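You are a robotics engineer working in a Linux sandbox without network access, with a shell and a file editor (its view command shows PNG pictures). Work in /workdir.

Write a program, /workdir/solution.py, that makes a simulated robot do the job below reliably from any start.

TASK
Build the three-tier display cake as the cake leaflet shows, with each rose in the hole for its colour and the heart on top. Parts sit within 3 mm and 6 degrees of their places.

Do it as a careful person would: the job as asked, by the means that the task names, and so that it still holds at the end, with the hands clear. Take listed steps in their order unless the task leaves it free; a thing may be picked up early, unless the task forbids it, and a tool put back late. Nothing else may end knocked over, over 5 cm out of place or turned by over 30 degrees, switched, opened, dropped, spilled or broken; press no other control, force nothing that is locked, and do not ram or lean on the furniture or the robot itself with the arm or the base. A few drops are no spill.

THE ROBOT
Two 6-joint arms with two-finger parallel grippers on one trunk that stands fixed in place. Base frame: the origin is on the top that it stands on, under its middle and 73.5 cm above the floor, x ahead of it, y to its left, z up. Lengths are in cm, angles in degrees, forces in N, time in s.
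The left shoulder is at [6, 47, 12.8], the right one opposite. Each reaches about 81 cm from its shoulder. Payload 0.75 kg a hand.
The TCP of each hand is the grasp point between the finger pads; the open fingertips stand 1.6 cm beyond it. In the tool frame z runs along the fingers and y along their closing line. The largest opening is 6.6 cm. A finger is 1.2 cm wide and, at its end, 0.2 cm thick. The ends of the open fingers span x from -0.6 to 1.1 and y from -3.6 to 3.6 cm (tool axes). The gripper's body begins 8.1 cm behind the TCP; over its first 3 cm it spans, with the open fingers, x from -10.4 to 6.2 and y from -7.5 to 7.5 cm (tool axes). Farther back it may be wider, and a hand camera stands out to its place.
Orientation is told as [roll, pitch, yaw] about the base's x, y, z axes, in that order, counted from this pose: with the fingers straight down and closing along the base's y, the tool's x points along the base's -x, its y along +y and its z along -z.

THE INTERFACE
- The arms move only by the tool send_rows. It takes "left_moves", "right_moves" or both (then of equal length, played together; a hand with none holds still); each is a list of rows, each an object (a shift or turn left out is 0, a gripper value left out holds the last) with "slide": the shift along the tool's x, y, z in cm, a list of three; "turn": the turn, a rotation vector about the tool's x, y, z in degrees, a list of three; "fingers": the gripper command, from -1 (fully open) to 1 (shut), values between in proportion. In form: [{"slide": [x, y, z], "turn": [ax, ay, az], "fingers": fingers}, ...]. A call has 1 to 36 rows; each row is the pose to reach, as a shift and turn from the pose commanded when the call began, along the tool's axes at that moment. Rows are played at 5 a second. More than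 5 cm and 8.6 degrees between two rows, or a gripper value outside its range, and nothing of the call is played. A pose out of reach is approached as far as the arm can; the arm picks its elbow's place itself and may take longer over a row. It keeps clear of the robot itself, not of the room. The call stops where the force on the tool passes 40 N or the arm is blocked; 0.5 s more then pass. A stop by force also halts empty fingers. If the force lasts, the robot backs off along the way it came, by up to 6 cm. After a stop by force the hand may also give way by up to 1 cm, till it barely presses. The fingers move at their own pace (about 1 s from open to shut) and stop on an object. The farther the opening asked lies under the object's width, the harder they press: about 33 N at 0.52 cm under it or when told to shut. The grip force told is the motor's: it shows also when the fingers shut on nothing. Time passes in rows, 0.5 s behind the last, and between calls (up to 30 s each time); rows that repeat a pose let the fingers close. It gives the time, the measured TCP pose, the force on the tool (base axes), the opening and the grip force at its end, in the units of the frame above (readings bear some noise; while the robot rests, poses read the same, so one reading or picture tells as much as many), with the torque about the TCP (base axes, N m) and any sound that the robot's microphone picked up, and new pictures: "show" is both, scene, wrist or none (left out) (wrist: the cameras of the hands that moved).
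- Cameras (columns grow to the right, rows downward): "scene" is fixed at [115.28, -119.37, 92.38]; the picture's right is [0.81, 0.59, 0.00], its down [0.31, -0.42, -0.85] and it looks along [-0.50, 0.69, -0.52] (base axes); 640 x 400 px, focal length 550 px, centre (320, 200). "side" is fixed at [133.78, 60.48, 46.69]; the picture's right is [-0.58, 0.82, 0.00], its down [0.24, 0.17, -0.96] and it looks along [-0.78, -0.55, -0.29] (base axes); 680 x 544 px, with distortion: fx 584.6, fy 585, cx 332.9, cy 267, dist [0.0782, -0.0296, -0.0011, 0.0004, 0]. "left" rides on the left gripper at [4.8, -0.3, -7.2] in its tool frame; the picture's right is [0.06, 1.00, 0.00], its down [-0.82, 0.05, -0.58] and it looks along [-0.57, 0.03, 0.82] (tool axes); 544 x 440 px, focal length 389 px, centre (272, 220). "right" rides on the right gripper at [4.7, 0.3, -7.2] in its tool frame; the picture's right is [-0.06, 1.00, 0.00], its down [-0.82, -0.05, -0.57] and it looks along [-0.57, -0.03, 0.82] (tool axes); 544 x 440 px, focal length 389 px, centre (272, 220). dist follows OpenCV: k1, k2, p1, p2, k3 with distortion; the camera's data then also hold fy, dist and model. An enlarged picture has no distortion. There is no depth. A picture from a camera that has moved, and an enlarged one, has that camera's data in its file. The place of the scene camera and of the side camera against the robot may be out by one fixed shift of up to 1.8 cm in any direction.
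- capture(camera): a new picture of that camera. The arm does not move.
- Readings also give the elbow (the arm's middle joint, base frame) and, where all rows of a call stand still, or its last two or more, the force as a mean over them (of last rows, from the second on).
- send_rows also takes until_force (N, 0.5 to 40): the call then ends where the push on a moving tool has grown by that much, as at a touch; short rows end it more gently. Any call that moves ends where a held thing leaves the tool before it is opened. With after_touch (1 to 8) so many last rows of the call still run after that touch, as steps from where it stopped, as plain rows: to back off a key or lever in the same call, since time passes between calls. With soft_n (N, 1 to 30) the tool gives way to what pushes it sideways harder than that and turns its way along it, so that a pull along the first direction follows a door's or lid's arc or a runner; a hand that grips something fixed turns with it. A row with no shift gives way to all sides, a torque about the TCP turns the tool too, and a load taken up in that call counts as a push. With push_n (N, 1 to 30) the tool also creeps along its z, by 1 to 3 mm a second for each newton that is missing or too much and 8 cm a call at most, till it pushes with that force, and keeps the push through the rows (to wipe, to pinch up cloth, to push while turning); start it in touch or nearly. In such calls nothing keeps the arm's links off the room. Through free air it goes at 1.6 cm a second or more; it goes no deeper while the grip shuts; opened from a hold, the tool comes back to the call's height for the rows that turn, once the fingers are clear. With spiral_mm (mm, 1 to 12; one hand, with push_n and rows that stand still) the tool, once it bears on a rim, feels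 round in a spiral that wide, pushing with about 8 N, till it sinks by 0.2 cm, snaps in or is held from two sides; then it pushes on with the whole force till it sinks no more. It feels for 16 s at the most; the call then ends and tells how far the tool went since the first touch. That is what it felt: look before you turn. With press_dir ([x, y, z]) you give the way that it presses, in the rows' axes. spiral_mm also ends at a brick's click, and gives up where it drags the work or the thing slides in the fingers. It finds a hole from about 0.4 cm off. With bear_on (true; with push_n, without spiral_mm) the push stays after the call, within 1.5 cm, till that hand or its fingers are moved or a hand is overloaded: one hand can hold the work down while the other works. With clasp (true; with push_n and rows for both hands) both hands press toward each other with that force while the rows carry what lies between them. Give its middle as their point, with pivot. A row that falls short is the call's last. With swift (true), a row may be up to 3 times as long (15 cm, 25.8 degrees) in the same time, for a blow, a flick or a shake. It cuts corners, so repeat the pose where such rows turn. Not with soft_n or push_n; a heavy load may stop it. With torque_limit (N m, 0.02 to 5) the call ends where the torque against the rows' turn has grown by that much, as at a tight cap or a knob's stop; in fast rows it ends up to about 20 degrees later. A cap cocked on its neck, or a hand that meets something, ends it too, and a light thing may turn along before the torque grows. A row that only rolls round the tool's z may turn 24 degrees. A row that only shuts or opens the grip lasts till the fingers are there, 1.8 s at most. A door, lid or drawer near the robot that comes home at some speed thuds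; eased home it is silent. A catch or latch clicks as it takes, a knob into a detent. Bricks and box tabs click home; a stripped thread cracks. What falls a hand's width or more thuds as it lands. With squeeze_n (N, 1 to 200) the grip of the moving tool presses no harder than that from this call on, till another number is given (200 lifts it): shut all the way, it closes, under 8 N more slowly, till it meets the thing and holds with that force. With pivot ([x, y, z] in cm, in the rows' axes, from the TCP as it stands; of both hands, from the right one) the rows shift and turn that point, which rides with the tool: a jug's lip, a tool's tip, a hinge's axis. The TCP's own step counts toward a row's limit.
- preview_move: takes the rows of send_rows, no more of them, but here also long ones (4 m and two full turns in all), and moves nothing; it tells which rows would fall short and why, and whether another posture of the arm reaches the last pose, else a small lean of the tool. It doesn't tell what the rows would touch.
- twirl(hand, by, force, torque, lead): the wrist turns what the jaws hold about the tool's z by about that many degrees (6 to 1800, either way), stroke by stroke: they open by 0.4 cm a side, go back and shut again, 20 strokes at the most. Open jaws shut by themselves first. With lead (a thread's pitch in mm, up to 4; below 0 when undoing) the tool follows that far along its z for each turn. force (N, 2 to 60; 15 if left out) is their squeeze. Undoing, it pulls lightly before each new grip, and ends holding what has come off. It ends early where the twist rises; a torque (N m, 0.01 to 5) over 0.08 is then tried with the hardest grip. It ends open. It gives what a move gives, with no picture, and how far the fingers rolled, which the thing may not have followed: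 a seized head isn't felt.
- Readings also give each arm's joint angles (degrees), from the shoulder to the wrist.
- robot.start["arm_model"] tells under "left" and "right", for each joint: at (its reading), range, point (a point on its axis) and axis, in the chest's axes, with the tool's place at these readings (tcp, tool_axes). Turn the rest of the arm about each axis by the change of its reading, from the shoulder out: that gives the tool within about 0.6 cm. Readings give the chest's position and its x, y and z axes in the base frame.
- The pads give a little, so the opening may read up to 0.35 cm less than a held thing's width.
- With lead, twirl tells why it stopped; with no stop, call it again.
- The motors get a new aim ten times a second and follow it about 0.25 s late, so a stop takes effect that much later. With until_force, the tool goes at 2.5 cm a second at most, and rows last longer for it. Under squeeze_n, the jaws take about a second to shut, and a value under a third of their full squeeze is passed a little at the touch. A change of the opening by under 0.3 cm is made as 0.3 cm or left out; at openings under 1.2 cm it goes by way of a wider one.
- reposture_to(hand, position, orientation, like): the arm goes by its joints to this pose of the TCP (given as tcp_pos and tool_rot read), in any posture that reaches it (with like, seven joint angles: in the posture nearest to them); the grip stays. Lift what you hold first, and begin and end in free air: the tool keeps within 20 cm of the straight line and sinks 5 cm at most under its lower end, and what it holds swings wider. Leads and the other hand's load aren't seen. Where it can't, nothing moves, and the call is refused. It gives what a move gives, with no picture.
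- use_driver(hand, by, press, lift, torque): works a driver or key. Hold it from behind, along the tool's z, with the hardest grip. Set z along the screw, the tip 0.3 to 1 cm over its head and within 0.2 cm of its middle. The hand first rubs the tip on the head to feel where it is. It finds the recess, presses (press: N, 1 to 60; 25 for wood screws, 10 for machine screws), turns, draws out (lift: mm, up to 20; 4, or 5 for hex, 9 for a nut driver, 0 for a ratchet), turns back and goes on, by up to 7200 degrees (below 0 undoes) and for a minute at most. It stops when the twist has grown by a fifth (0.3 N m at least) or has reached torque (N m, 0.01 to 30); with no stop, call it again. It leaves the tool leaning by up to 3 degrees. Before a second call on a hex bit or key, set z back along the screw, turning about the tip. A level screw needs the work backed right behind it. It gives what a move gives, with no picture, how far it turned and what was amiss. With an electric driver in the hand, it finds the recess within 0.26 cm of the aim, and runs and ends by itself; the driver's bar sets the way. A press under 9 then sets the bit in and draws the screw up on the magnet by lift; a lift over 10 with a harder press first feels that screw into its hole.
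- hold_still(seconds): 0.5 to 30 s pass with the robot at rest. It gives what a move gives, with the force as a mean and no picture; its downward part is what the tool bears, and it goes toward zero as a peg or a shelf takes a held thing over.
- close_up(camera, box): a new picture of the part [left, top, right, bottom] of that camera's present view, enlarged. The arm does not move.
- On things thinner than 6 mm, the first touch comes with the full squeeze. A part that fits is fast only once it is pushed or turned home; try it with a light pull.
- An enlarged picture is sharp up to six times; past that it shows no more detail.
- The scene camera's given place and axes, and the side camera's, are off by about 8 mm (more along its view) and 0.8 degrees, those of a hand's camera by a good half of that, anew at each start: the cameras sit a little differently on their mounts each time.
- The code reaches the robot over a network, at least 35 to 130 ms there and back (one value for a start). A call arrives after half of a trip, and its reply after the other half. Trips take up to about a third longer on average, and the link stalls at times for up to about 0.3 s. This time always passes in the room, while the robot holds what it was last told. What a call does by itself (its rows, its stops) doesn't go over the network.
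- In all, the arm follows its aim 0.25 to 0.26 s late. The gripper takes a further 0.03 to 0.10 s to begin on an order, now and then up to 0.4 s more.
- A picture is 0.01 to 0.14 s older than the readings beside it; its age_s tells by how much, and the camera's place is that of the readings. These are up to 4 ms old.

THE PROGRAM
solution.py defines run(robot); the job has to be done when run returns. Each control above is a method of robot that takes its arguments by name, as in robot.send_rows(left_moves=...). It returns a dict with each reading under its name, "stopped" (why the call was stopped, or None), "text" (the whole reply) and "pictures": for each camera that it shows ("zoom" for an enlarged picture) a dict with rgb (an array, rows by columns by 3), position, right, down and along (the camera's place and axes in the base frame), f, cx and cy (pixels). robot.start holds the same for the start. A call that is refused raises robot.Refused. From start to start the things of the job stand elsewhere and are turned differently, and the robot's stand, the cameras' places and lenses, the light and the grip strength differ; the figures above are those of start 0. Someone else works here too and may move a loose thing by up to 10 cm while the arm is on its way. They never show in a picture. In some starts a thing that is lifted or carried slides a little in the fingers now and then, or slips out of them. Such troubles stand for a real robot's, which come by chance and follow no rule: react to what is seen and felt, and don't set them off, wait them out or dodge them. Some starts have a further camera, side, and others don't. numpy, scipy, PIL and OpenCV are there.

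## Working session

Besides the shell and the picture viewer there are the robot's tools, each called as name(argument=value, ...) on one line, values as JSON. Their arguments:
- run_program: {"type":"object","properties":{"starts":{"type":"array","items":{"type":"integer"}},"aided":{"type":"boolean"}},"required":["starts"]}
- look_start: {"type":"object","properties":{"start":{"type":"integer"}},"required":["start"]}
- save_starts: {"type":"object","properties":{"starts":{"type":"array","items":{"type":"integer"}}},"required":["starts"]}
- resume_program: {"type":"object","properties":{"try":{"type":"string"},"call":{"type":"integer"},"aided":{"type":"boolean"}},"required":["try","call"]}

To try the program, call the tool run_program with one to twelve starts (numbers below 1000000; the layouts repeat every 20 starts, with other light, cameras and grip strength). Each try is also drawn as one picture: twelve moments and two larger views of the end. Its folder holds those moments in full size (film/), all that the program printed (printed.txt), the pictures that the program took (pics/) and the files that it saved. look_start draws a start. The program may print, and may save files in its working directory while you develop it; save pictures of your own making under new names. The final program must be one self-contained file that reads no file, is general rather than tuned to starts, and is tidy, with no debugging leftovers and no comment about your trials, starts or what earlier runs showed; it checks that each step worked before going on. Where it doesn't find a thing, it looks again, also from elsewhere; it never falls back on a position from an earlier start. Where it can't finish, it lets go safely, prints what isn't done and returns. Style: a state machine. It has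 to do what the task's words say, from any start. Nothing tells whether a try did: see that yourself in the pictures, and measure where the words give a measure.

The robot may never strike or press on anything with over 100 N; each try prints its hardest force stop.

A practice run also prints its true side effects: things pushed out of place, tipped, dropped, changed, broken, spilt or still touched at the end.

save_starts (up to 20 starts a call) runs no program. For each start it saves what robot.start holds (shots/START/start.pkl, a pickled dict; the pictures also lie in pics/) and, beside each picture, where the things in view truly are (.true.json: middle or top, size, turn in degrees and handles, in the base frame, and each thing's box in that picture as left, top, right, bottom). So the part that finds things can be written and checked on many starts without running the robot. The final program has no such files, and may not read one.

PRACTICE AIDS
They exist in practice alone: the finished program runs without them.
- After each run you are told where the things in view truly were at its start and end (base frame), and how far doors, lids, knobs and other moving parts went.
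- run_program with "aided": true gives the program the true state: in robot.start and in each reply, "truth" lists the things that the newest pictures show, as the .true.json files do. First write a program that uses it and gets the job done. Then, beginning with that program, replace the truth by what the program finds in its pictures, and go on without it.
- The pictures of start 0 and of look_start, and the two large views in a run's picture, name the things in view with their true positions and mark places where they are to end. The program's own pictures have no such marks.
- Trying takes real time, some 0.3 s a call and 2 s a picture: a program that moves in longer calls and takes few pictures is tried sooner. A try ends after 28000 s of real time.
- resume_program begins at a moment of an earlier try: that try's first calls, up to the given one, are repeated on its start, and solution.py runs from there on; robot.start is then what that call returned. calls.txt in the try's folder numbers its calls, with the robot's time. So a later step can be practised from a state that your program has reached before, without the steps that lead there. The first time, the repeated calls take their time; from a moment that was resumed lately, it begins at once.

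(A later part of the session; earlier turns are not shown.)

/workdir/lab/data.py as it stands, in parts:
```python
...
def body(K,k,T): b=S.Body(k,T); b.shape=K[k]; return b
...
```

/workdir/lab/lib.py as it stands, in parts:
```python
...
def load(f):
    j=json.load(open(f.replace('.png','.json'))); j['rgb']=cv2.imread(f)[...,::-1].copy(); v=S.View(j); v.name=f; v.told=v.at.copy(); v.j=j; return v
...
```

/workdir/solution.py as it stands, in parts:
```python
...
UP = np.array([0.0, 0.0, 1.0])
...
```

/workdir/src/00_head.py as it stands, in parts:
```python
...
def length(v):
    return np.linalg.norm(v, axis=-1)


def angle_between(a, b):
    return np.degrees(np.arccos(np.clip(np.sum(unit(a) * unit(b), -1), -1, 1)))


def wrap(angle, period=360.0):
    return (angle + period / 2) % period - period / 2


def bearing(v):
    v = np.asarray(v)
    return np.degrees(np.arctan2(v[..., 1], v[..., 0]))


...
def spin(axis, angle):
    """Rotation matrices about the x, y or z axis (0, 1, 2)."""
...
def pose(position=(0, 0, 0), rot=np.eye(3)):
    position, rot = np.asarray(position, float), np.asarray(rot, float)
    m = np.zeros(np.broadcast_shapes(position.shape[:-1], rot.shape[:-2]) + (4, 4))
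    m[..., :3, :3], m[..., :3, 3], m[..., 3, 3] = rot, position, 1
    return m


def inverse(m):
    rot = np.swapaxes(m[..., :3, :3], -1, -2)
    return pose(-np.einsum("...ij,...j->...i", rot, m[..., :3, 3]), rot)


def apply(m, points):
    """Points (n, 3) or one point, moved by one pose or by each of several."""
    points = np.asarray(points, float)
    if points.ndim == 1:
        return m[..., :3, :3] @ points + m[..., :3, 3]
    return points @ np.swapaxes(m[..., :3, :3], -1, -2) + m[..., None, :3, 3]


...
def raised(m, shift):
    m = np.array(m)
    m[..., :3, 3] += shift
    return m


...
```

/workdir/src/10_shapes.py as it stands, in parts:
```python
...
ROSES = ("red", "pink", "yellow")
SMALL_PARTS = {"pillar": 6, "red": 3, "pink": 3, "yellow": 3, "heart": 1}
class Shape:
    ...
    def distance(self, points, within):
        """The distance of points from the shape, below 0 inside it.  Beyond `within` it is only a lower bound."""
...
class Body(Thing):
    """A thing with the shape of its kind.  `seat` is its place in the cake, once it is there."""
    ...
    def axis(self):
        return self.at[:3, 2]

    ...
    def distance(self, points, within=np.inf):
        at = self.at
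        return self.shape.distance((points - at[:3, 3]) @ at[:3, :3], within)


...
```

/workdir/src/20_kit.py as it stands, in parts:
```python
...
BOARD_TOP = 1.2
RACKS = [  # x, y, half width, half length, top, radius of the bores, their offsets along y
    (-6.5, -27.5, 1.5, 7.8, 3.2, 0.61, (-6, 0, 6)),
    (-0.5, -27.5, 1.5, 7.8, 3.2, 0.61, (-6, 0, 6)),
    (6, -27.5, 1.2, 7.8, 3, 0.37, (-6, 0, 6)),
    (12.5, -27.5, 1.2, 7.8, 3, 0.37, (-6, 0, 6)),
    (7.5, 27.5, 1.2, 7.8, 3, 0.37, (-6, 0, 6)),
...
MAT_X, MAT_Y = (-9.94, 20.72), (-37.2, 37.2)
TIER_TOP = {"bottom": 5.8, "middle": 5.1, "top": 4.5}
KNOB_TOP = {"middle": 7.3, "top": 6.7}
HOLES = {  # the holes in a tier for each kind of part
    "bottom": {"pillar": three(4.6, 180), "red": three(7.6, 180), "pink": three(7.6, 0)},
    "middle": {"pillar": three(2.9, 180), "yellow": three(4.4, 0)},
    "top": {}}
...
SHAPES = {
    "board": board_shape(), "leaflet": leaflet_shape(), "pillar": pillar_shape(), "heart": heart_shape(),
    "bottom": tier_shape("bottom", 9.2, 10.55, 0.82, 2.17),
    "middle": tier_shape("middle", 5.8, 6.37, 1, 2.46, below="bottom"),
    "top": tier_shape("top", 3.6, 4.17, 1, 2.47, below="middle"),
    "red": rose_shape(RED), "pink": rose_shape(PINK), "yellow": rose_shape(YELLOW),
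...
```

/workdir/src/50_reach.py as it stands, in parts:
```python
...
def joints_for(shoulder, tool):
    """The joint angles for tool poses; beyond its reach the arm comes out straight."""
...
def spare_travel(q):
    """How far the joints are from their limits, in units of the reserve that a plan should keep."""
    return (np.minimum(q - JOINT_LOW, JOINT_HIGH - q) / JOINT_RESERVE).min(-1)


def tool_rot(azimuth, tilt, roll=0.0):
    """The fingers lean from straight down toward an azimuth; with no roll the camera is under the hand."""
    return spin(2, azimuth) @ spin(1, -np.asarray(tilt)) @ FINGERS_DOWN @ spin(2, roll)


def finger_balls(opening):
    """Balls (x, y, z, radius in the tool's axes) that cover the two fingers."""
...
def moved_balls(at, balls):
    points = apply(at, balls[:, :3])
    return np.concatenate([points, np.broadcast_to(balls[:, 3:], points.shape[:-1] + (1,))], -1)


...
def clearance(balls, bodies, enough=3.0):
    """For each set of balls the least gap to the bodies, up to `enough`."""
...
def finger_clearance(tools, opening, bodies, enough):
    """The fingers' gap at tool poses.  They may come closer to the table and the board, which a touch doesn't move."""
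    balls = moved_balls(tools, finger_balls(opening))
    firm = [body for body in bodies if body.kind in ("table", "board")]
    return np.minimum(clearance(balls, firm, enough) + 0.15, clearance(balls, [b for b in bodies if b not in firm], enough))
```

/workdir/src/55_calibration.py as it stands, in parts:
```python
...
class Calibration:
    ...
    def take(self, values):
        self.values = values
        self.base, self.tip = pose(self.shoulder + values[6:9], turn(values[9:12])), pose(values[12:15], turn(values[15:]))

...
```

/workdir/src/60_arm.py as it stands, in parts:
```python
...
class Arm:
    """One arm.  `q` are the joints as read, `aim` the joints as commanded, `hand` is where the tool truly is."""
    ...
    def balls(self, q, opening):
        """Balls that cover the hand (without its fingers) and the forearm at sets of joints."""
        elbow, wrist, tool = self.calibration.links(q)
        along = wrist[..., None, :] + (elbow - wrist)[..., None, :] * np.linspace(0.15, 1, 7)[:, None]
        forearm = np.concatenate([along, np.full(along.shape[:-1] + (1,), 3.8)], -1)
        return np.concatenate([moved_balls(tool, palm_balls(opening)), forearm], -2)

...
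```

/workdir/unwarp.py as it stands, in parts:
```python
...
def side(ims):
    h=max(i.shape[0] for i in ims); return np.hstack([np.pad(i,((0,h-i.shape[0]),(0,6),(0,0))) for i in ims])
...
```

```bash
cd /workdir; cat > src/70_plan.py <<'E'

# ---------------------------------------------------------------------------------------------- places

SUNK = {"pillar": 1.8, "red": 1.67, "pink": 1.67, "yellow": 1.67, "heart": 1.76, "middle": 0.7, "top": 0.7}
PILLAR_RISE = 4.0  # from a tier's top to the feet of the next
SYMMETRY = {"heart": 6, "middle": 3, "top": 3}  # how many turns of a part about its axis fit its place
LEAFLET_STEPS = [("bottom", ("pillar",)), ("bottom", ("pink", "red")), ("bottom", ("middle",)), ("middle", ("pillar",)),
                 ("middle", ("yellow",)), ("middle", ("top",)), ("top", ("heart",))]


class Place(Thing):
    """Where a part of some kind can be put on a bearer.  `sunk` is how deep it goes in; at 0 it only lies there."""

    def __init__(self, kind, bearer, offset, sunk):
        super().__init__(bearer.at @ offset, bearer=bearer)
        self.kind, self.sunk, self.final = kind, sunk, bearer.kind in TIER_TOP
        self.turns = 1 if kind in SYMMETRY and not sunk else SYMMETRY.get(kind, len(SPINS))
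        self.drops = (0, 1.0) if kind in ROSES and self.final else (0,)  # a stem that is well in slides home by itself

    def holds(self, body):
        """Whether a body sits in this place, as far as pictures can tell."""
        if body.kind != self.kind:
            return False
        at = inverse(self.at) @ body.at
        turned = wrap(bearing(at[:3, 0]), 360 / SYMMETRY[self.kind]) if self.kind in SYMMETRY else 0
        tilt_limit = 14 if self.kind in ROSES else 5
        middle = np.array([0, 0, 2.7]) if self.kind in ROSES else body.shape.middle
        return length(apply(at, middle) - middle) < 0.27 and angle_between(at[:3, 2], UP) < tilt_limit and abs(turned) < 6


def places_on(tier, kind):
    """The places on a tier for a kind of part."""
    if kind == "heart":
        offsets = [UP * (KNOB_TOP[tier.kind] - SUNK[kind])]
    elif kind in TIER_TOP:
        offsets = [UP * (TIER_TOP[tier.kind] + PILLAR_RISE)]
    else:
        offsets = HOLES[tier.kind][kind] + UP * (TIER_TOP[tier.kind] - SUNK[kind])
    return [Place(kind, tier, pose(offset), SUNK[kind]) for offset in offsets]


def resting_places(kind, board, bodies):
    """Where a part can be put down to be taken anew: free bores of the racks first, then free spots to lie on."""
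    loose = [body for body in bodies if body.kind not in ("table", "board")]

    def room(points):
        return np.min([body.distance(apply(board.at, points), 9) for body in loose], 0)

    if kind in SMALL_PARTS:
        bores = np.array([(x, y + offset, top) for x, y, _, _, top, radius, offsets in RACKS for offset in offsets
                          if (radius > 0.5) == (kind == "pillar")])
        for bore in bores[room(bores) > 2]:
            yield Place(kind, board, pose(bore - SUNK[kind] * UP), SUNK[kind])
    shape = SHAPES[kind]
    spots = np.array(list(itertools.product(np.arange(-17, 19, 1.0), np.arange(-50, 51, 1.0), [0])))
    beyond = np.maximum(np.maximum(MAT_X[0] - spots[:, 0], spots[:, 0] - MAT_X[1]), np.abs(spots[:, 1]) - MAT_Y[1])
    spots[:, 2] = np.where(beyond < 0, BOARD_TOP, 0)
    racks = np.min([length(np.maximum(np.abs(spots[:, :2] - (x, y)) - (wide, long), 0)) for x, y, wide, long, *_ in RACKS], 0)
    free = np.minimum.reduce([room(spots + UP), racks + 1, np.abs(beyond - 0.4) + 1]) - shape.radius
    free[apply(board.at, spots)[:, 0] > 62] = 0
    worth = np.minimum(free, 3) - 0.02 * np.abs(spots[:, 1]) - 0.5 * (beyond > 0)
    rest = pose(shape.half[0] * UP, spin(1, 90)) @ pose(-shape.middle) if kind in SMALL_PARTS else pose()
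    for _ in range(14):
        best = np.where(free > 0.7, worth, -np.inf).argmax()
        if free[best] > 0.7:
            free[length(spots - spots[best]) < 7] = 0
            for angle in range(0, 360 if kind in SMALL_PARTS else 120, 30):
                yield Place(kind, board, pose(spots[best], spin(2, angle)) @ rest, 0)


# ---------------------------------------------------------------------------------------------- grasps

PAD = np.array([0.45, 0, 1.0])  # where the fingers are to bear on a part, in the tool's axes
SPINS = np.arange(0, 360, 10)
TILTS = (-120, -100, -80, -65, -55, -45, -35, -20, 0, 15, 27, 36, 43, 50, 56, 62, 68, 75, 82, 90, 105, 120, 140, 160)
FINGER_ROOM = 0.3  # the least between each open finger and the part
FINGER_GAP, HAND_GAP = 0.3, 1.0  # the gaps to other things that count as one unit of safety


@dataclasses.dataclass
class Grip:
    """A way to pinch a part about a centre (y, z), with the closing line leaning out of the part's level.

    The hand can turn about that line (tilts) and about the part's axis (spins).  The pads lie `short` of the centre.
    """

    centre: tuple
    width: float
    worth: float = 0
    lean: float = 0
    short: float = 0
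    spins: tuple = tuple(SPINS)
    tilts: tuple = TILTS

    def tools(self, tilt):
        """The tool's poses in the part's axes, for all spins."""
        pad = pose([-self.short * np.sign(tilt), *self.centre], spin(0, self.lean) @ tool_rot(0, tilt))
        return pose(rot=spin(2, SPINS)) @ pad @ pose(-PAD)


ROSE_GRIPS = [Grip((0, 2.9), 2.6), *(Grip((0, 2.75), 2.6, -0.5, lean, tilts=TILTS[3:18]) for lean in (20, -20)),
              *(Grip((0, 1.85), 3.7, -0.7, lean, tilts=(90,)) for lean in (90, -90))]
GRIPS = {
    "pillar": [Grip((0, 3.5), 1.8, 0.2), Grip((0, 4.2), 1.8)],
    "heart": [Grip((0, 4.4), 0.62, 0.3, spins=(90, 270)), Grip((0, 4.9), 4.5, 0.1, spins=(0, 180)),
              Grip((0, 4.9), 4.5, 0, 0, 0.45, (0, 180)),
              *(Grip((0.56 * side, 4.44), 3.8, -0.3, 45 * side, 0.45, (0, 180)) for side in (1, -1))],
    "middle": [Grip((0, 6.4), 1.74, tilts=TILTS[8:18])], "top": [Grip((0, 5.8), 1.74, tilts=TILTS[8:18])],
    **dict.fromkeys(ROSES, ROSE_GRIPS)}


class Grasps:
    """The ways to hold a kind of part: a table of tool poses in the part's axes, by grip and tilt and then by spin."""

    def __init__(self, kind):
        rows = [(grip, tilt) for grip in GRIPS[kind] for tilt in grip.tilts]
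        self.kind, self.widths = kind, np.array([grip.width for grip, _ in rows])
        self.tools = np.array([grip.tools(tilt) for grip, tilt in rows])
        self.allowed = np.array([np.isin(SPINS, grip.spins) for grip, _ in rows])
        self.worth = np.array([grip.worth - 0.006 * abs(tilt - 48) for grip, tilt in rows])[:, None]

    def safety(self, arm, at, bodies, allowed=True):
        """For each grasp on a part at a pose how safe the arm's posture is; 1 is ample, under 0 it can't be."""
        tools = at @ self.tools
        result = np.where(allowed, spare_travel(arm.joints_for(tools)), -1)
        for width in np.unique(self.widths):
            some = (result > 0) & (self.widths == width)[:, None]
            if some.any():
                result[some] = tool_safety(arm, tools[some], width + 2 * FINGER_ROOM, bodies, Body(self.kind, at))
        return result

    def at_place(self, arm, place, bodies):
        """For each grasp how safely the part can be put in a place, at the best of its turns there."""
        table = np.max([self.safety(arm, raised(place.at, drop * UP), bodies) - 0.1 * drop for drop in place.drops], 0)
        return np.max([np.roll(table, shift, 1) for shift in range(0, len(SPINS), len(SPINS) // place.turns)], 0)

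    def best(self, *tables):
        """The index of the best grasp for all of the tables, and its least safety."""
        least = np.min(tables, 0)
        merit = np.minimum(least, 1.2) + 0.1 * np.sum(tables, 0) + self.worth * np.clip(least, 0, 1)
        index = np.unravel_index(merit.argmax(), merit.shape)
        return index, least[index]


grasps_of = functools.cache(Grasps)


def tool_safety(arm, tools, opening, bodies, part):
    """How safe the arm is at tool poses where its open fingers stand about a part."""
    q = arm.joints_for(tools)
    result = np.minimum(spare_travel(q), spare_travel(arm.joints_for(raised(tools, 2 * UP))) + 0.5).clip(None, 2)
    some = result > 0
    result[some] = np.minimum(result[some], finger_clearance(tools[some], opening, bodies, 2 * FINGER_GAP) / FINGER_GAP)
    some = result > 0
    result[some] = np.minimum(result[some], clearance(arm.balls(q[some], opening), bodies + [part], 2 * HAND_GAP) / HAND_GAP)
    return result


# ---------------------------------------------------------------------------------------------- planning

@dataclasses.dataclass
class Transfer:
    """A part that an arm is to take by a grasp (an index into the table) and put in a place."""

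    arm: Arm
    part: Body
    place: Place
    grasp: tuple
    safety: float


class Planner:
    """Chooses transfers among bodies as they lie now, or as they will lie later."""

    def __init__(self, arms, board, bodies):
        self.arms, self.board, self.bodies = arms, board, bodies
        self.picking, self.placing = functools.cache(self.picking), functools.cache(self.placing)

    def others(self, part):
        return [body for body in self.bodies if body is not part]

    def picking(self, arm, part):
        grasps = grasps_of(part.kind)
        table = grasps.safety(arm, part.at, self.others(part), grasps.allowed)
        return np.minimum(table, 2 - 0.35 * part.failures[arm.side])

    def placing(self, arm, place):
        middle = apply(place.at, SHAPES[place.kind].middle)
        return grasps_of(place.kind).at_place(arm, place, [body for body in self.bodies if length(body.middle - middle) > 1.5])

    def direct(self, part, place):
        """The safest way to bring a part to a place in one go."""
        best = grasps_of(part.kind).best
        return max((Transfer(arm, part, place, *best(self.picking(arm, part), self.placing(arm, place))) for arm in self.arms),
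                   key=lambda transfer: transfer.safety)

    def allotted(self, parts, places):
        """Direct transfers that fill the places with parts of their kinds, shared out so that all are safest."""
        transfers = []
        for kind in sorted({place.kind for place in places}):
            table = [[self.direct(part, place) for place in places if place.kind == kind] for part in parts if part.kind == kind]
            if table:
                costs = [[-min(max(t.safety, 0), 1) ** 0.5 - 0.01 * t.safety for t in row] for row in table]
                transfers += [table[row][column] for row, column in zip(*linear_sum_assignment(costs))]
        return transfers

    def urgency(self, transfer, places):
        """How hard the transfer would be once the other places are filled."""
        grasps = grasps_of(transfer.part.kind)
        filled = self.others(transfer.part) + [Body(p.kind, p.at) for p in places if p is not transfer.place]
        later = grasps.best(self.picking(transfer.arm, transfer.part), grasps.at_place(transfer.arm, transfer.place, filled))
        return 0.01 * length(transfer.place.middle - transfer.arm.shoulder) - min(later[1], 1)

    def detour(self, part, place, then):
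        """A transfer to a resting place from which the part can go on to its place, among the bodies of a later plan."""
        grasps, best = grasps_of(part.kind), None
        takers = [arm for arm in self.arms if self.picking(arm, part).max() > 0]
        givers = [arm for arm in self.arms if then.placing(arm, place).max() > 0]
        if not takers or not givers:
            return None
        enough = min(1, max(self.picking(arm, part).max() for arm in takers) - 0.1,
                     max(then.placing(arm, place).max() for arm in givers) - 0.1)
        for rest in resting_places(part.kind, self.board, self.others(part) + then.others(part)):
            first = max((Transfer(arm, part, rest, *grasps.best(self.picking(arm, part), grasps.at_place(arm, rest, self.others(part))))
                         for arm in takers), key=lambda transfer: transfer.safety)
            if first.safety > (best.safety if best else 0):
                onward = [grasps.best(grasps.safety(arm, rest.at, then.others(part), grasps.allowed), then.placing(arm, place))[1]
                          for arm in givers]
                first.safety = min(first.safety, max(onward))
                best = first if first.safety > (best.safety if best else 0) else best
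            if best and best.safety >= enough:
                break
        return best

    def choose(self, parts, places):
        """The next transfer toward filling the places, or None."""
        transfers = self.allotted(parts, places)
        detours = None
        for needed in (0.7, 0.35, 0.02):
            safe = [transfer for transfer in transfers if transfer.safety >= needed]
            if safe:
                return max(safe, key=lambda transfer: self.urgency(transfer, places))
            if detours is None:
                pairs = [(t.part, t.place) for t in transfers]
                pairs += [(part, pairs[0][1]) for part in parts if pairs and part.kind == pairs[0][1].kind
                          and all(part is not other for other, _ in pairs)]
                detours = [detour for detour in (self.detour(part, place, self) for part, place in pairs) if detour]
            detour = max(detours, key=lambda transfer: transfer.safety, default=None)
            if detour and detour.safety >= needed and detour.safety > 0.2 + max(t.safety for t in transfers):
                return detour
        return None

    def foresee(self, steps, tiers):
        """A transfer that fetches a part early which the growing cake would put out of reach, or None.

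        `steps` are the leaflet's steps that are left, `tiers` the tiers that are in the cake.
        """
        loose = [body for body in self.bodies if body.kind in SUNK and not body.seat]
        cake, tiers = [body for body in self.bodies if body not in loose], dict(tiers)
        for index, (tier, kinds) in enumerate(steps):
            places = [place for kind in kinds for place in places_on(tiers[tier], kind)]
            waiting = [part for part in loose if any(part.kind in later for _, later in steps[index + 1:]) and part.kind not in kinds]
            if index and kinds != ("pillar",):
                then = Planner(self.arms, self.board, cake + waiting)
                for transfer in then.allotted(loose, places):
                    detour = transfer.safety < 0.6 and self.detour(transfer.part, transfer.place, then)
                    if detour and detour.safety > max(transfer.safety, 0.1) + 0.25:
                        return detour
            placed = [Body(place.kind, place.at) for place in places]
            cake, tiers = cake + placed, {**tiers, **{body.kind: body for body in placed}}
        return None
E
cat > lab/p1.py <<'E'
from fit_run import *
class Rob:
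    def __init__(s,r):
        d=pickle.load(open(f'/workdir/runs/{r}/log.pkl','rb'))[0]; s.start=d
def play(r,verbose=True):
    F=pickle.load(open(f'/workdir/lab/fits/{r}.pkl','rb')); B=[S.Body(k,at) for k,at,t in F['bodies']]; arms=[S.Arm(Rob(r),s) for s in('left','right')]
    for a in arms: a.calibration.take(0*a.calibration.values)
    out=[]; t0=time.time()
    for i,(tier,kinds) in enumerate(S.LEAFLET_STEPS):
        T={b.kind:b for b in B if b.kind=='bottom' or b.kind in S.TIER_TOP and b.seat}
        if tier not in T: break
        places=[p for k in kinds for p in S.places_on(T[tier],k)]; n=0; ahead=True
        while places and n<14:
            parts=[b for b in B if b.kind in kinds and not b.seat]; n+=1
            if not parts: out.append('[missing]'); break
            P=S.Planner(arms,B[0],B+[S.Table]); t=ahead and P.foresee(S.LEAFLET_STEPS[i:],T); ahead=bool(t); t=t or P.choose(parts,places)
            if t is None: out.append('[NONE %s %s]'%([(b.kind,b.middle.round().tolist(),b.axis.round(1).tolist()) for b in parts],[p.middle.round().tolist() for p in places])); break
            gr,tau=[(g,x) for g in S.GRIPS[t.part.kind] for x in g.tilts][t.grasp[0]]
            out.append('%s%s%s%s%d:%.1f'%('!'*ahead,'' if t.place.final else '*R' if t.place.sunk else '*L',t.part.kind[:3],t.arm.side[0].upper(),tau,t.safety)+('/%d'%gr.lean)*bool(gr.lean))
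            t.part.at=t.place.at
            if t.place.final: t.part.seat=t.place; places.remove(t.place)
    print(r[9:],' '.join(out),'t%d'%(time.time()-t0),flush=True)
    return B,arms
if __name__=='__main__':
    for i in sys.argv[1:] or range(20): play(COLLECTED[int(i)])
E
(python3 lab/p1.py 0 1 2 3 4 5 6 7 8 9 > v/p1a.txt 2>&1 & python3 lab/p1.py 10 11 12 13 14 15 16 17 18 19 > v/p1b.txt 2>&1; wait); cat v/p1a.txt v/p1b.txt | sed -E 's/ [a-z]{3}[LR]-?[0-9]+:(1\.[0-9]|2\.0)\b( |$)/ . /g; s/ [a-z]{3}[LR]-?[0-9]+:(1\.[0-9]|2\.0)\b( |$)/ . /g' | cut -c1-330
```

```text
0 !*LredL140:0.7 . . . . . . . . . . pilR75:0.9 . . . . . . [missing] t24
1 . . . . . . . . . . pilR90:0.9 . . yelL36:1.5/-20 . . . [missing] t25
10 !*LyelR140:0.7 . . . . . . . . pinR75:0.6/20 . . . . yelR50:0.9 . [missing] . [missing] t22
22 !*LheaL120:1.0 . . . . . redR27:1.9/20 . . [NONE [('pink', [68.0, -1.0, 3.0], [0.0, -0.0, 1.0])] [[61.0, 3.0, 5.0]]] . . . . yelR90:0.7 yelR43:1.3/-20 yelL43:1.3/-20 . . t23
26 . . . . . . . . . . . . . . . . . . t30
27 . . . . . . . . . . . . . . . . . . t27
3 . . . pinR56:0.7 . redL27:1.9/20 . . . . . . . . . yelR50:0.4/20 . . t16
4 . . . . . . . . . . . . . . . . . heaL105:0.8/-45 t26
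5 . . . . redR75:0.9 . . . . . . . . . . [missing] . . t27
8 . . . . . . . . . . . . . . . . . . t29
9 . . . . . . . . . . . . . . . . . . t29
11 . . . . . . . . . . . . . yelR43:1.3/20 . . . . t34
12 !*LpinR140:1.2 . . . . . . . . . . . . . yelR36:1.5/20 yelR36:1.5/-20 . . heaL27:1.4/-45 t39
13 . . . . . . . . . . . . . . . . [missing] t26
14 !*LyelR140:0.6 . . . . . . . . . . . . . yelR43:0.9/20 . . . heaL105:0.8/-45 t25
15 . . . . . . . . . . . . . . yelR43:1.3/20 yelR105:0.5 . heaL105:0.8/45 t37
16 !*LredR140:0.5 . . . . . . . . . . . . . yelR43:1.3/20 . . . heaL105:0.8/-45 t31
17 . . . pinR50:1.0/20 . . . . . . . . . yelL43:1.3/-20 . yelL56:0.6/-20 [missing] t21
18 !*LredR140:0.7 . . . . . . . . . . . . . yelR43:1.3/20 . . . . t35
19 !*LredR140:0.7 . . . . . . . . . . . . . . . . . [NONE [('heart', [61.0, 4.0, 2.0], [-0.8, -0.5, -0.1])] [[42.0, -3.0, 25.0]]] t27
```

```bash
cd /workdir; cat > lab/p2.py <<'E'
from p1 import *
def show(T,g):
    rows=[(gr,t) for gr in S.GRIPS[g.kind] for t in gr.tilts]
    return ' '.join('%d/%d:%s'%(rows[i][1],rows[i][0].lean,'%.1f'%T[i].max()) for i in range(len(T)) if T[i].max()>-.4)
for i,pt in((3,[68,-1,3]),(19,[61,4,2])):
    r=COLLECTED[i]; F=pickle.load(open(f'/workdir/lab/fits/{r}.pkl','rb')); B=[S.Body(k,at) for k,at,t in F['bodies']]; arms=[S.Arm(Rob(r),s) for s in('left','right')]
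    for a in arms: a.calibration.take(0*a.calibration.values)
    b=min(B,key=lambda b:S.length(b.middle-pt)); P=S.Planner(arms,B[0],B+[S.Table]); g=S.grasps_of(b.kind); print(r,b.kind,b.middle,b.axis,[(x.kind,x.middle.round()) for x in B if S.length(x.middle-pt)<22])
    for a in arms:
        print(a.side,show(P.picking(a,b),g)); T=b.at@g.tools; q=a.joints_for(T); ok=(S.spare_travel(q)>0)&g.allowed
        for j in list(zip(*np.nonzero(ok)))[::max(1,ok.sum()//14)]:
            w=g.widths[j[0]]+.6; f=[(round(S.clearance(S.moved_balls(T[j][None],S.finger_balls(w)),[x])[0],2),x.kind) for x in P.others(b)]; h=[(round(S.clearance(a.balls(q[j][None],w),[x])[0],2),x.kind) for x in P.bodies]
            print('   ',w,T[j][:3,2],T[j][:3,1],S.spare_travel(q[j]).round(1),*min(f),*min(h))
E
python3 lab/p2.py | cut -c1-300
```

```text
010_start22 pink [68.   -1.01  3.  ] [ 0. -0.  1.] [('board', array([53.,  3.,  2.])), ('bottom', array([54.,  2.,  4.])), ('pillar', array([ 67., -19.,   4.])), ('pink', array([68., -1.,  3.])), ('yellow', array([ 52., -13.,   3.])), ('heart', array([62., 19.,  2.]))]
left -80/0:-0.0 75/0:-0.0 -65/20:-0.2 62/20:-0.2 75/20:-0.1 62/-20:-0.2 68/-20:-0.1 75/-20:-0.1
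    3.2 [ 0.75 -0.63 -0.17] [-0.64 -0.77 -0.  ] 0.2 -1.17 bottom -4.86 table
    3.2 [ 0.69 -0.58 -0.42] [-0.64 -0.77 -0.  ] 0.4 -1.72 bottom -4.18 bottom
    3.2 [ 0.78 -0.45 -0.42] [-0.5  -0.87 -0.  ] 0.1 -1.16 bottom -4.18 bottom
    3.2 [ 0.71 -0.6  -0.37] [0.64 0.77 0.  ] 0.4 -1.4 bottom -3.29 bottom
    3.2 [ 0.8  -0.46 -0.37] [0.5  0.87 0.  ] 0.1 -0.83 bottom -3.33 bottom
    3.2 [ 0.84 -0.48 -0.26] [0.5  0.87 0.  ] 0.4 -0.85 bottom -3.0 bottom
    3.2 [ 0.76 -0.64 -0.14] [0.64 0.77 0.  ] 0.1 -1.14 bottom -4.29 bottom
    3.2 [ 0.86 -0.5  -0.14] [0.5  0.87 0.  ] 0.0 -0.77 bottom -4.29 bottom
    3.2 [ 0.71 -0.58 -0.4 ] [-0.47 -0.81  0.34] 0.3 -1.15 bottom -4.39 bottom
    3.2 [ 0.8  -0.45 -0.4 ] [-0.32 -0.88  0.34] 0.0 -0.59 bottom -4.39 bottom
    3.2 [ 0.69 -0.63 -0.35] [0.72 0.6  0.34] 0.2 -1.27 bottom -3.77 bottom
    3.2 [ 0.79 -0.5  -0.35] [0.6  0.72 0.34] 0.3 -0.86 bottom -3.77 bottom
    3.2 [ 0.69 -0.68 -0.24] [0.72 0.6  0.34] 0.4 -1.37 bottom -4.27 bottom
    3.2 [ 0.69 -0.6  -0.4 ] [-0.72 -0.6  -0.34] 0.4 -1.36 bottom -3.79 bottom
    3.2 [ 0.79 -0.47 -0.4 ] [-0.6  -0.72 -0.34] 0.3 -0.98 bottom -4.39 bottom
    3.2 [ 0.83 -0.44 -0.35] [ 0.32  0.88 -0.34] 0.1 -0.26 bottom -3.53 bottom
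    3.2 [ 0.68 -0.69 -0.24] [ 0.6   0.72 -0.34] 0.3 -1.35 bottom -2.97 bottom
right -55/0:-0.1 56/0:-0.3 62/0:-0.2 68/0:-0.1 90/0:-0.2 68/20:-0.4 75/20:-0.0 -65/-20:-0.2 -55/-20:-0.2 56/-20:-0.0 68/-20:-0.2 75/-20:-0.4 90/-90:-0.4
    3.2 [ 0.93  0.34 -0.17] [ 0.34 -0.94 -0.  ] 0.3 -1.31 bottom -4.86 table
    3.2 [ 0.85  0.31 -0.42] [ 0.34 -0.94 -0.  ] 0.7 -1.83 bottom -3.15 bottom
    3.2 [ 0.71  0.41 -0.57] [ 0.5  -0.87 -0.  ] 0.1 -1.71 bottom -1.81 bottom
    3.2 [ 0.87  0.32 -0.37] [-0.34  0.94  0.  ] 0.7 -1.53 bottom -3.15 bottom
    3.2 [ 0.84  0.48 -0.26] [-0.5   0.87  0.  ] 0.7 -1.56 bottom -3.39 bottom
    3.2 [ 0.86  0.5  -0.14] [-0.5   0.87  0.  ] 1.3 -1.3 bottom -3.92 bottom
    3.2 [ 0.86  0.33 -0.4 ] [ 0.47 -0.81  0.34] 0.9 -1.41 bottom -3.79 bottom
    3.2 [ 0.68  0.5  -0.54] [ 0.72 -0.6   0.34] 1.0 -0.89 bottom -2.41 bottom
    3.2 [ 0.84  0.31 -0.44] [-0.16  0.93  0.34] 0.4 -0.68 bottom -3.2 bottom
    3.2 [ 0.89  0.29 -0.35] [-0.16  0.93  0.34] 0.4 -1.04 bottom -3.53 bottom
    3.2 [ 0.68  0.69 -0.24] [-0.6   0.72  0.34] 1.2 -0.99 bottom -2.49 bottom
    3.2 [ 0.6   0.69 -0.4 ] [ 0.6  -0.72 -0.34] 1.3 -1.05 bottom -1.84 board
    3.2 [ 0.84  0.3  -0.44] [-0.47  0.81 -0.34] 0.0 -1.42 bottom -3.07 bottom
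    3.2 [ 0.87  0.35 -0.35] [-0.47  0.81 -0.34] 1.0 -1.35 bottom -3.77 bottom
    3.2 [ 0.8   0.55 -0.24] [-0.6   0.72 -0.34] 0.4 -1.23 bottom -3.82 bottom
011_start19 heart [60.75  4.46  1.89] [-0.83 -0.55 -0.11] [('board', array([48., -3.,  2.])), ('bottom', array([42., -3.,  4.])), ('pillar', array([ 58., -18.,   5.])), ('red', array([60., 11.,  3.])), ('pink', array([ 62., -13.,   3.])), ('pink', array([53., 16.,  3.])), ('heart', array([61.,  4., 
left 36/0:-0.1 68/0:-0.3 62/45:-0.4 -55/-45:0.0
    1.22 [ 0.4  -0.92 -0.01] [ 0.09  0.06 -0.99] 2.3 -1.76 table -6.03 table
    1.22 [ 0.68 -0.73  0.02] [ 0.09  0.06 -0.99] 0.7 -1.96 table -6.43 table
    1.22 [ 0.85 -0.53  0.05] [ 0.09  0.06 -0.99] 0.2 -2.09 table -6.71 table
    1.22 [ 0.93 -0.37  0.07] [ 0.09  0.06 -0.99] 2.4 -2.16 table -6.88 table
    1.22 [ 0.98 -0.21  0.08] [ 0.09  0.06 -0.99] 1.7 -2.22 table -7.02 table
    1.22 [ 1.   -0.03  0.09] [ 0.09  0.06 -0.99] 0.1 -2.25 table -7.13 table
    1.22 [ 0.98 -0.17  0.08] [-0.09 -0.06  0.99] 1.1 -2.29 table -7.09 table
    1.22 [ 0.95 -0.29  0.07] [-0.09 -0.06  0.99] 2.0 -2.26 table -7.0 table
    1.22 [ 0.92 -0.39  0.06] [-0.09 -0.06  0.99] 2.3 -2.23 table -6.91 table
    1.22 [ 0.87 -0.48  0.06] [-0.09 -0.06  0.99] 1.1 -2.2 table -6.82 table
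    1.22 [ 0.66 -0.75  0.02] [-0.09 -0.06  0.99] 0.9 -2.04 table -6.45 table
    1.22 [ 0.55 -0.84  0.  ] [-0.09 -0.06  0.99] 2.8 -1.96 table -6.29 table
    1.22 [ 0.31 -0.95 -0.02] [-0.09 -0.06  0.99] 2.0 -1.8 table -5.99 table
    4.3999999999999995 [ 0.98 -0.21  0.08] [-0.2  -0.98 -0.07] 1.0 -1.65 table -10.39 table
    4.3999999999999995 [ 0.97 -0.18 -0.18] [-0.2  -0.98 -0.07] 3.6 -0.59 board -6.7 table
    4.3999999999999995 [ 0.91 -0.16 -0.38] [-0.2  -0.98 -0.07] 4.7 0.09 bottom -4.16 bottom
    4.3999999999999995 [ 0.84 -0.13 -0.52] [-0.2  -0.98 -0.07] 4.7 0.14 bottom -2.59 bottom
    4.3999999999999995 [ 0.78 -0.11 -0.62] [-0.2  -0.98 -0.07] 4.3 0.12 board -2.77 bottom
    4.3999999999999995 [ 0.7  -0.09 -0.71] [-0.2  -0.98 -0.07] 3.4 0.11 board -2.73 bottom
    4.3999999999999995 [ 0.62 -0.07 -0.78] [-0.2  -0.98 -0.07] 2.3 0.1 board -2.83 bottom
    4.3999999999999995 [ 0.54 -0.05 -0.84] [-0.2  -0.98 -0.07] 0.2 0.1 board -1.61 bottom
    4.3999999999999995 [ 0.64 -0.07 -0.77] [0.2  0.98 0.07] 2.0 0.04 board 0.05 bottom
    4.3999999999999995 [ 0.76 -0.11 -0.65] [0.2  0.98 0.07] 3.8 0.04 board -0.92 bottom
    4.3999999999999995 [ 0.85 -0.14 -0.5 ] [0.2  0.98 0.07] 4.7 0.07 board -2.25 bottom
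    4.3999999999999995 [ 0.95 -0.17 -0.26] [0.2  0.98 0.07] 4.4 0.15 board -4.01 bottom
    4.3999999999999995 [ 0.98 -0.21  0.08] [0.2  0.98 0.07] 1.5 -0.8 table -5.0 table
right -20/0:-0.0 0/0:-0.0 15/0:-0.1 27/0:-0.3 -55/0:-0.1 -35/0:-0.4 -20/0:-0.1 0/0:-0.1 36/0:-0.1 43/0:-0.2 50/0:-0.3 56/0:-0.3 0/0:-0.1
    5.1 [ 0.65  0.43 -0.63] [-0.55  0.84 -0.  ] 3.1 -0.29 board -2.41 bottom
    5.1 [ 0.73  0.48 -0.48] [-0.55  0.84 -0.  ] 1.0 -0.26 board -3.03 bottom
    5.1 [ 0.81  0.53 -0.24] [-0.55  0.84 -0.  ] 2.6 -0.18 board -5.24 bottom
    5.1 [0.83 0.55 0.11] [-0.55  0.84 -0.  ] 0.5 -0.67 table -5.31 table
    5.1 [ 0.83  0.54 -0.15] [ 0.55 -0.84  0.  ] 2.3 -0.59 board -7.52 table
    5.1 [ 0.78  0.51 -0.35] [ 0.55 -0.84  0.  ] 1.6 -0.13 board -4.58 table
    5.1 [ 0.73  0.47 -0.5 ] [ 0.55 -0.84  0.  ] 1.0 -0.18 board -4.07 bottom
    5.1 [ 0.67  0.44 -0.6 ] [ 0.55 -0.84  0.  ] 2.3 -0.21 board -3.51 bottom
    5.1 [ 0.61  0.39 -0.69] [ 0.55 -0.84  0.  ] 1.8 -0.23 board -3.06 bottom
    5.1 [ 0.54  0.35 -0.76] [ 0.55 -0.84  0.  ] 0.8 -0.24 board -3.86 bottom
    5.1 [ 0.55  0.36 -0.75] [-0.55  0.84 -0.  ] 0.0 0.13 board -1.75 bottom
    5.1 [ 0.65  0.43 -0.63] [-0.55  0.84 -0.  ] 3.2 0.14 board -2.17 bottom
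    5.1 [ 0.73  0.48 -0.48] [-0.55  0.84 -0.  ] 1.0 0.17 board -3.22 bottom
    5.1 [ 0.81  0.53 -0.24] [-0.55  0.84 -0.  ] 2.6 0.26 board -4.79 bottom
    5.1 [0.83 0.55 0.11] [-0.55  0.84 -0.  ] 0.5 -0.67 table -5.31 table
    5.1 [ 0.83  0.54 -0.15] [ 0.55 -0.84  0.  ] 2.3 -0.58 board -7.08 table
    5.1 [ 0.78  0.51 -0.35] [ 0.55 -0.84  0.  ] 1.6 0.31 board -4.13 table
    5.1 [ 0.73  0.47 -0.5 ] [ 0.55 -0.84  0.  ] 1.0 0.26 board -4.52 bottom
    5.1 [ 0.67  0.44 -0.6 ] [ 0.55 -0.84  0.  ] 2.3 0.23 board -3.3 bottom
    5.1 [ 0.61  0.39 -0.69] [ 0.55 -0.84  0.  ] 1.7 0.21 board -3.39 bottom
    5.1 [ 0.54  0.35 -0.76] [ 0.55 -0.84  0.  ] 0.9 0.2 board -3.42 bottom
    4.3999999999999995 [ 0.22  0.83 -0.51] [-0.98  0.21 -0.08] 0.5 0.05 board -2.23 bottom
    4.3999999999999995 [ 0.22  0.94 -0.27] [-0.98  0.21 -0.08] 0.3 0.13 board -2.38 bottom
    4.3999999999999995 [ 0.22  0.9  -0.39] [ 0.98 -0.21  0.08] 0.6 0.18 board -3.63 table
    4.3999999999999995 [ 0.22  0.82 -0.52] [ 0.98 -0.21  0.08] 0.6 0.13 board -2.43 bottom
```

```bash
cd /workdir; python3 - <<'E'
import pickle,numpy as np
L=pickle.load(open('runs/011_start12/log.pkl','rb'))
seen=set()
for d in L:
    if d['call'] not in seen: seen.add(d['call']); print(d['call'],[k for k in d if k not in('args','n','cpu')]); 
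for d in L:
    if d['call']=='close_up': print(d['args'],d['pictures']['zoom']['f'],d['text'][:300]); break
S=set()
for d in L:
    if d['call']=='send_rows':
        s='left' if 'left_moves' in d['args'] else 'right'; S.add((round((1-d['args'][s+'_moves'][-1]['fingers'])*3.3,2),round(d[s+'_gripper_width'],1)))
print(sorted(S))
E
python3 -c "
import cv2;print(cv2.imread('/workdir/runs/011_start12/pics/005_zoom.png').shape)"; head -5 runs/011_start12/calls.txt | cut -c1-200
```

```text
start ['stopped', 'text', 'time_s', 'left_tcp_pos', 'left_tool_rot', 'left_ft_force', 'left_moment', 'left_gripper_width', 'left_gripper_force', 'left_joint angles', 'left_elbow', 'right_tcp_pos', 'right_tool_rot', 'right_ft_force', 'right_moment', 'right_gripper_width', 'right_gripper_force', 'right_joint angles', 'right_elbow', 'chest position', 'chest axes', 'truth', 'arm_model', 'pictures', 'call']
reposture_to ['stopped', 'text', 'time_s', 'left_tcp_pos', 'left_tool_rot', 'left_ft_force', 'left_moment', 'left_gripper_width', 'left_gripper_force', 'left_joint angles', 'left_elbow', 'right_tcp_pos', 'right_tool_rot', 'right_ft_force', 'right_moment', 'right_gripper_width', 'right_gripper_force', 'right_joint angles', 'right_elbow', 'chest position', 'chest axes', 'truth', 'pictures', 'call']
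capture ['stopped', 'text', 'taken', 'truth', 'pictures', 'call']
close_up ['stopped', 'text', '2.70 times; it has an f, cx and cy of its own', 'truth', 'pictures', 'call']
send_rows ['stopped', 'text', 'time_s', 'left_tcp_pos', 'left_tool_rot', 'left_ft_force', 'left_moment', 'left_gripper_width', 'left_gripper_force', 'left_joint angles', 'left_elbow', 'right_tcp_pos', 'right_tool_rot', 'right_ft_force', 'right_moment', 'right_gripper_width', 'right_gripper_force', 'right_joint angles', 'right_elbow', "left joints allow a turn about the tool's z of", 'chest position', 'chest axes', 'truth', 'pictures', 'call']
{'camera': 'scene', 'box': [143, 52, 380, 200]} 1443.5 2.70 times; it has an f, cx and cy of its own
[(0.8, 0.7), (1.5, 1.5), (2.2, 2.2), (2.5, 2.5), (3.5, 3.5), (4.2, 4.2), (4.5, 4.5), (6.6, 6.5), (6.6, 6.6)]
(400, 640, 3)
1 1.5 s reposture_to
2 3.1 s reposture_to
3 3.1 s capture
4 3.2 s close_up
5 3.2 s close_up
```

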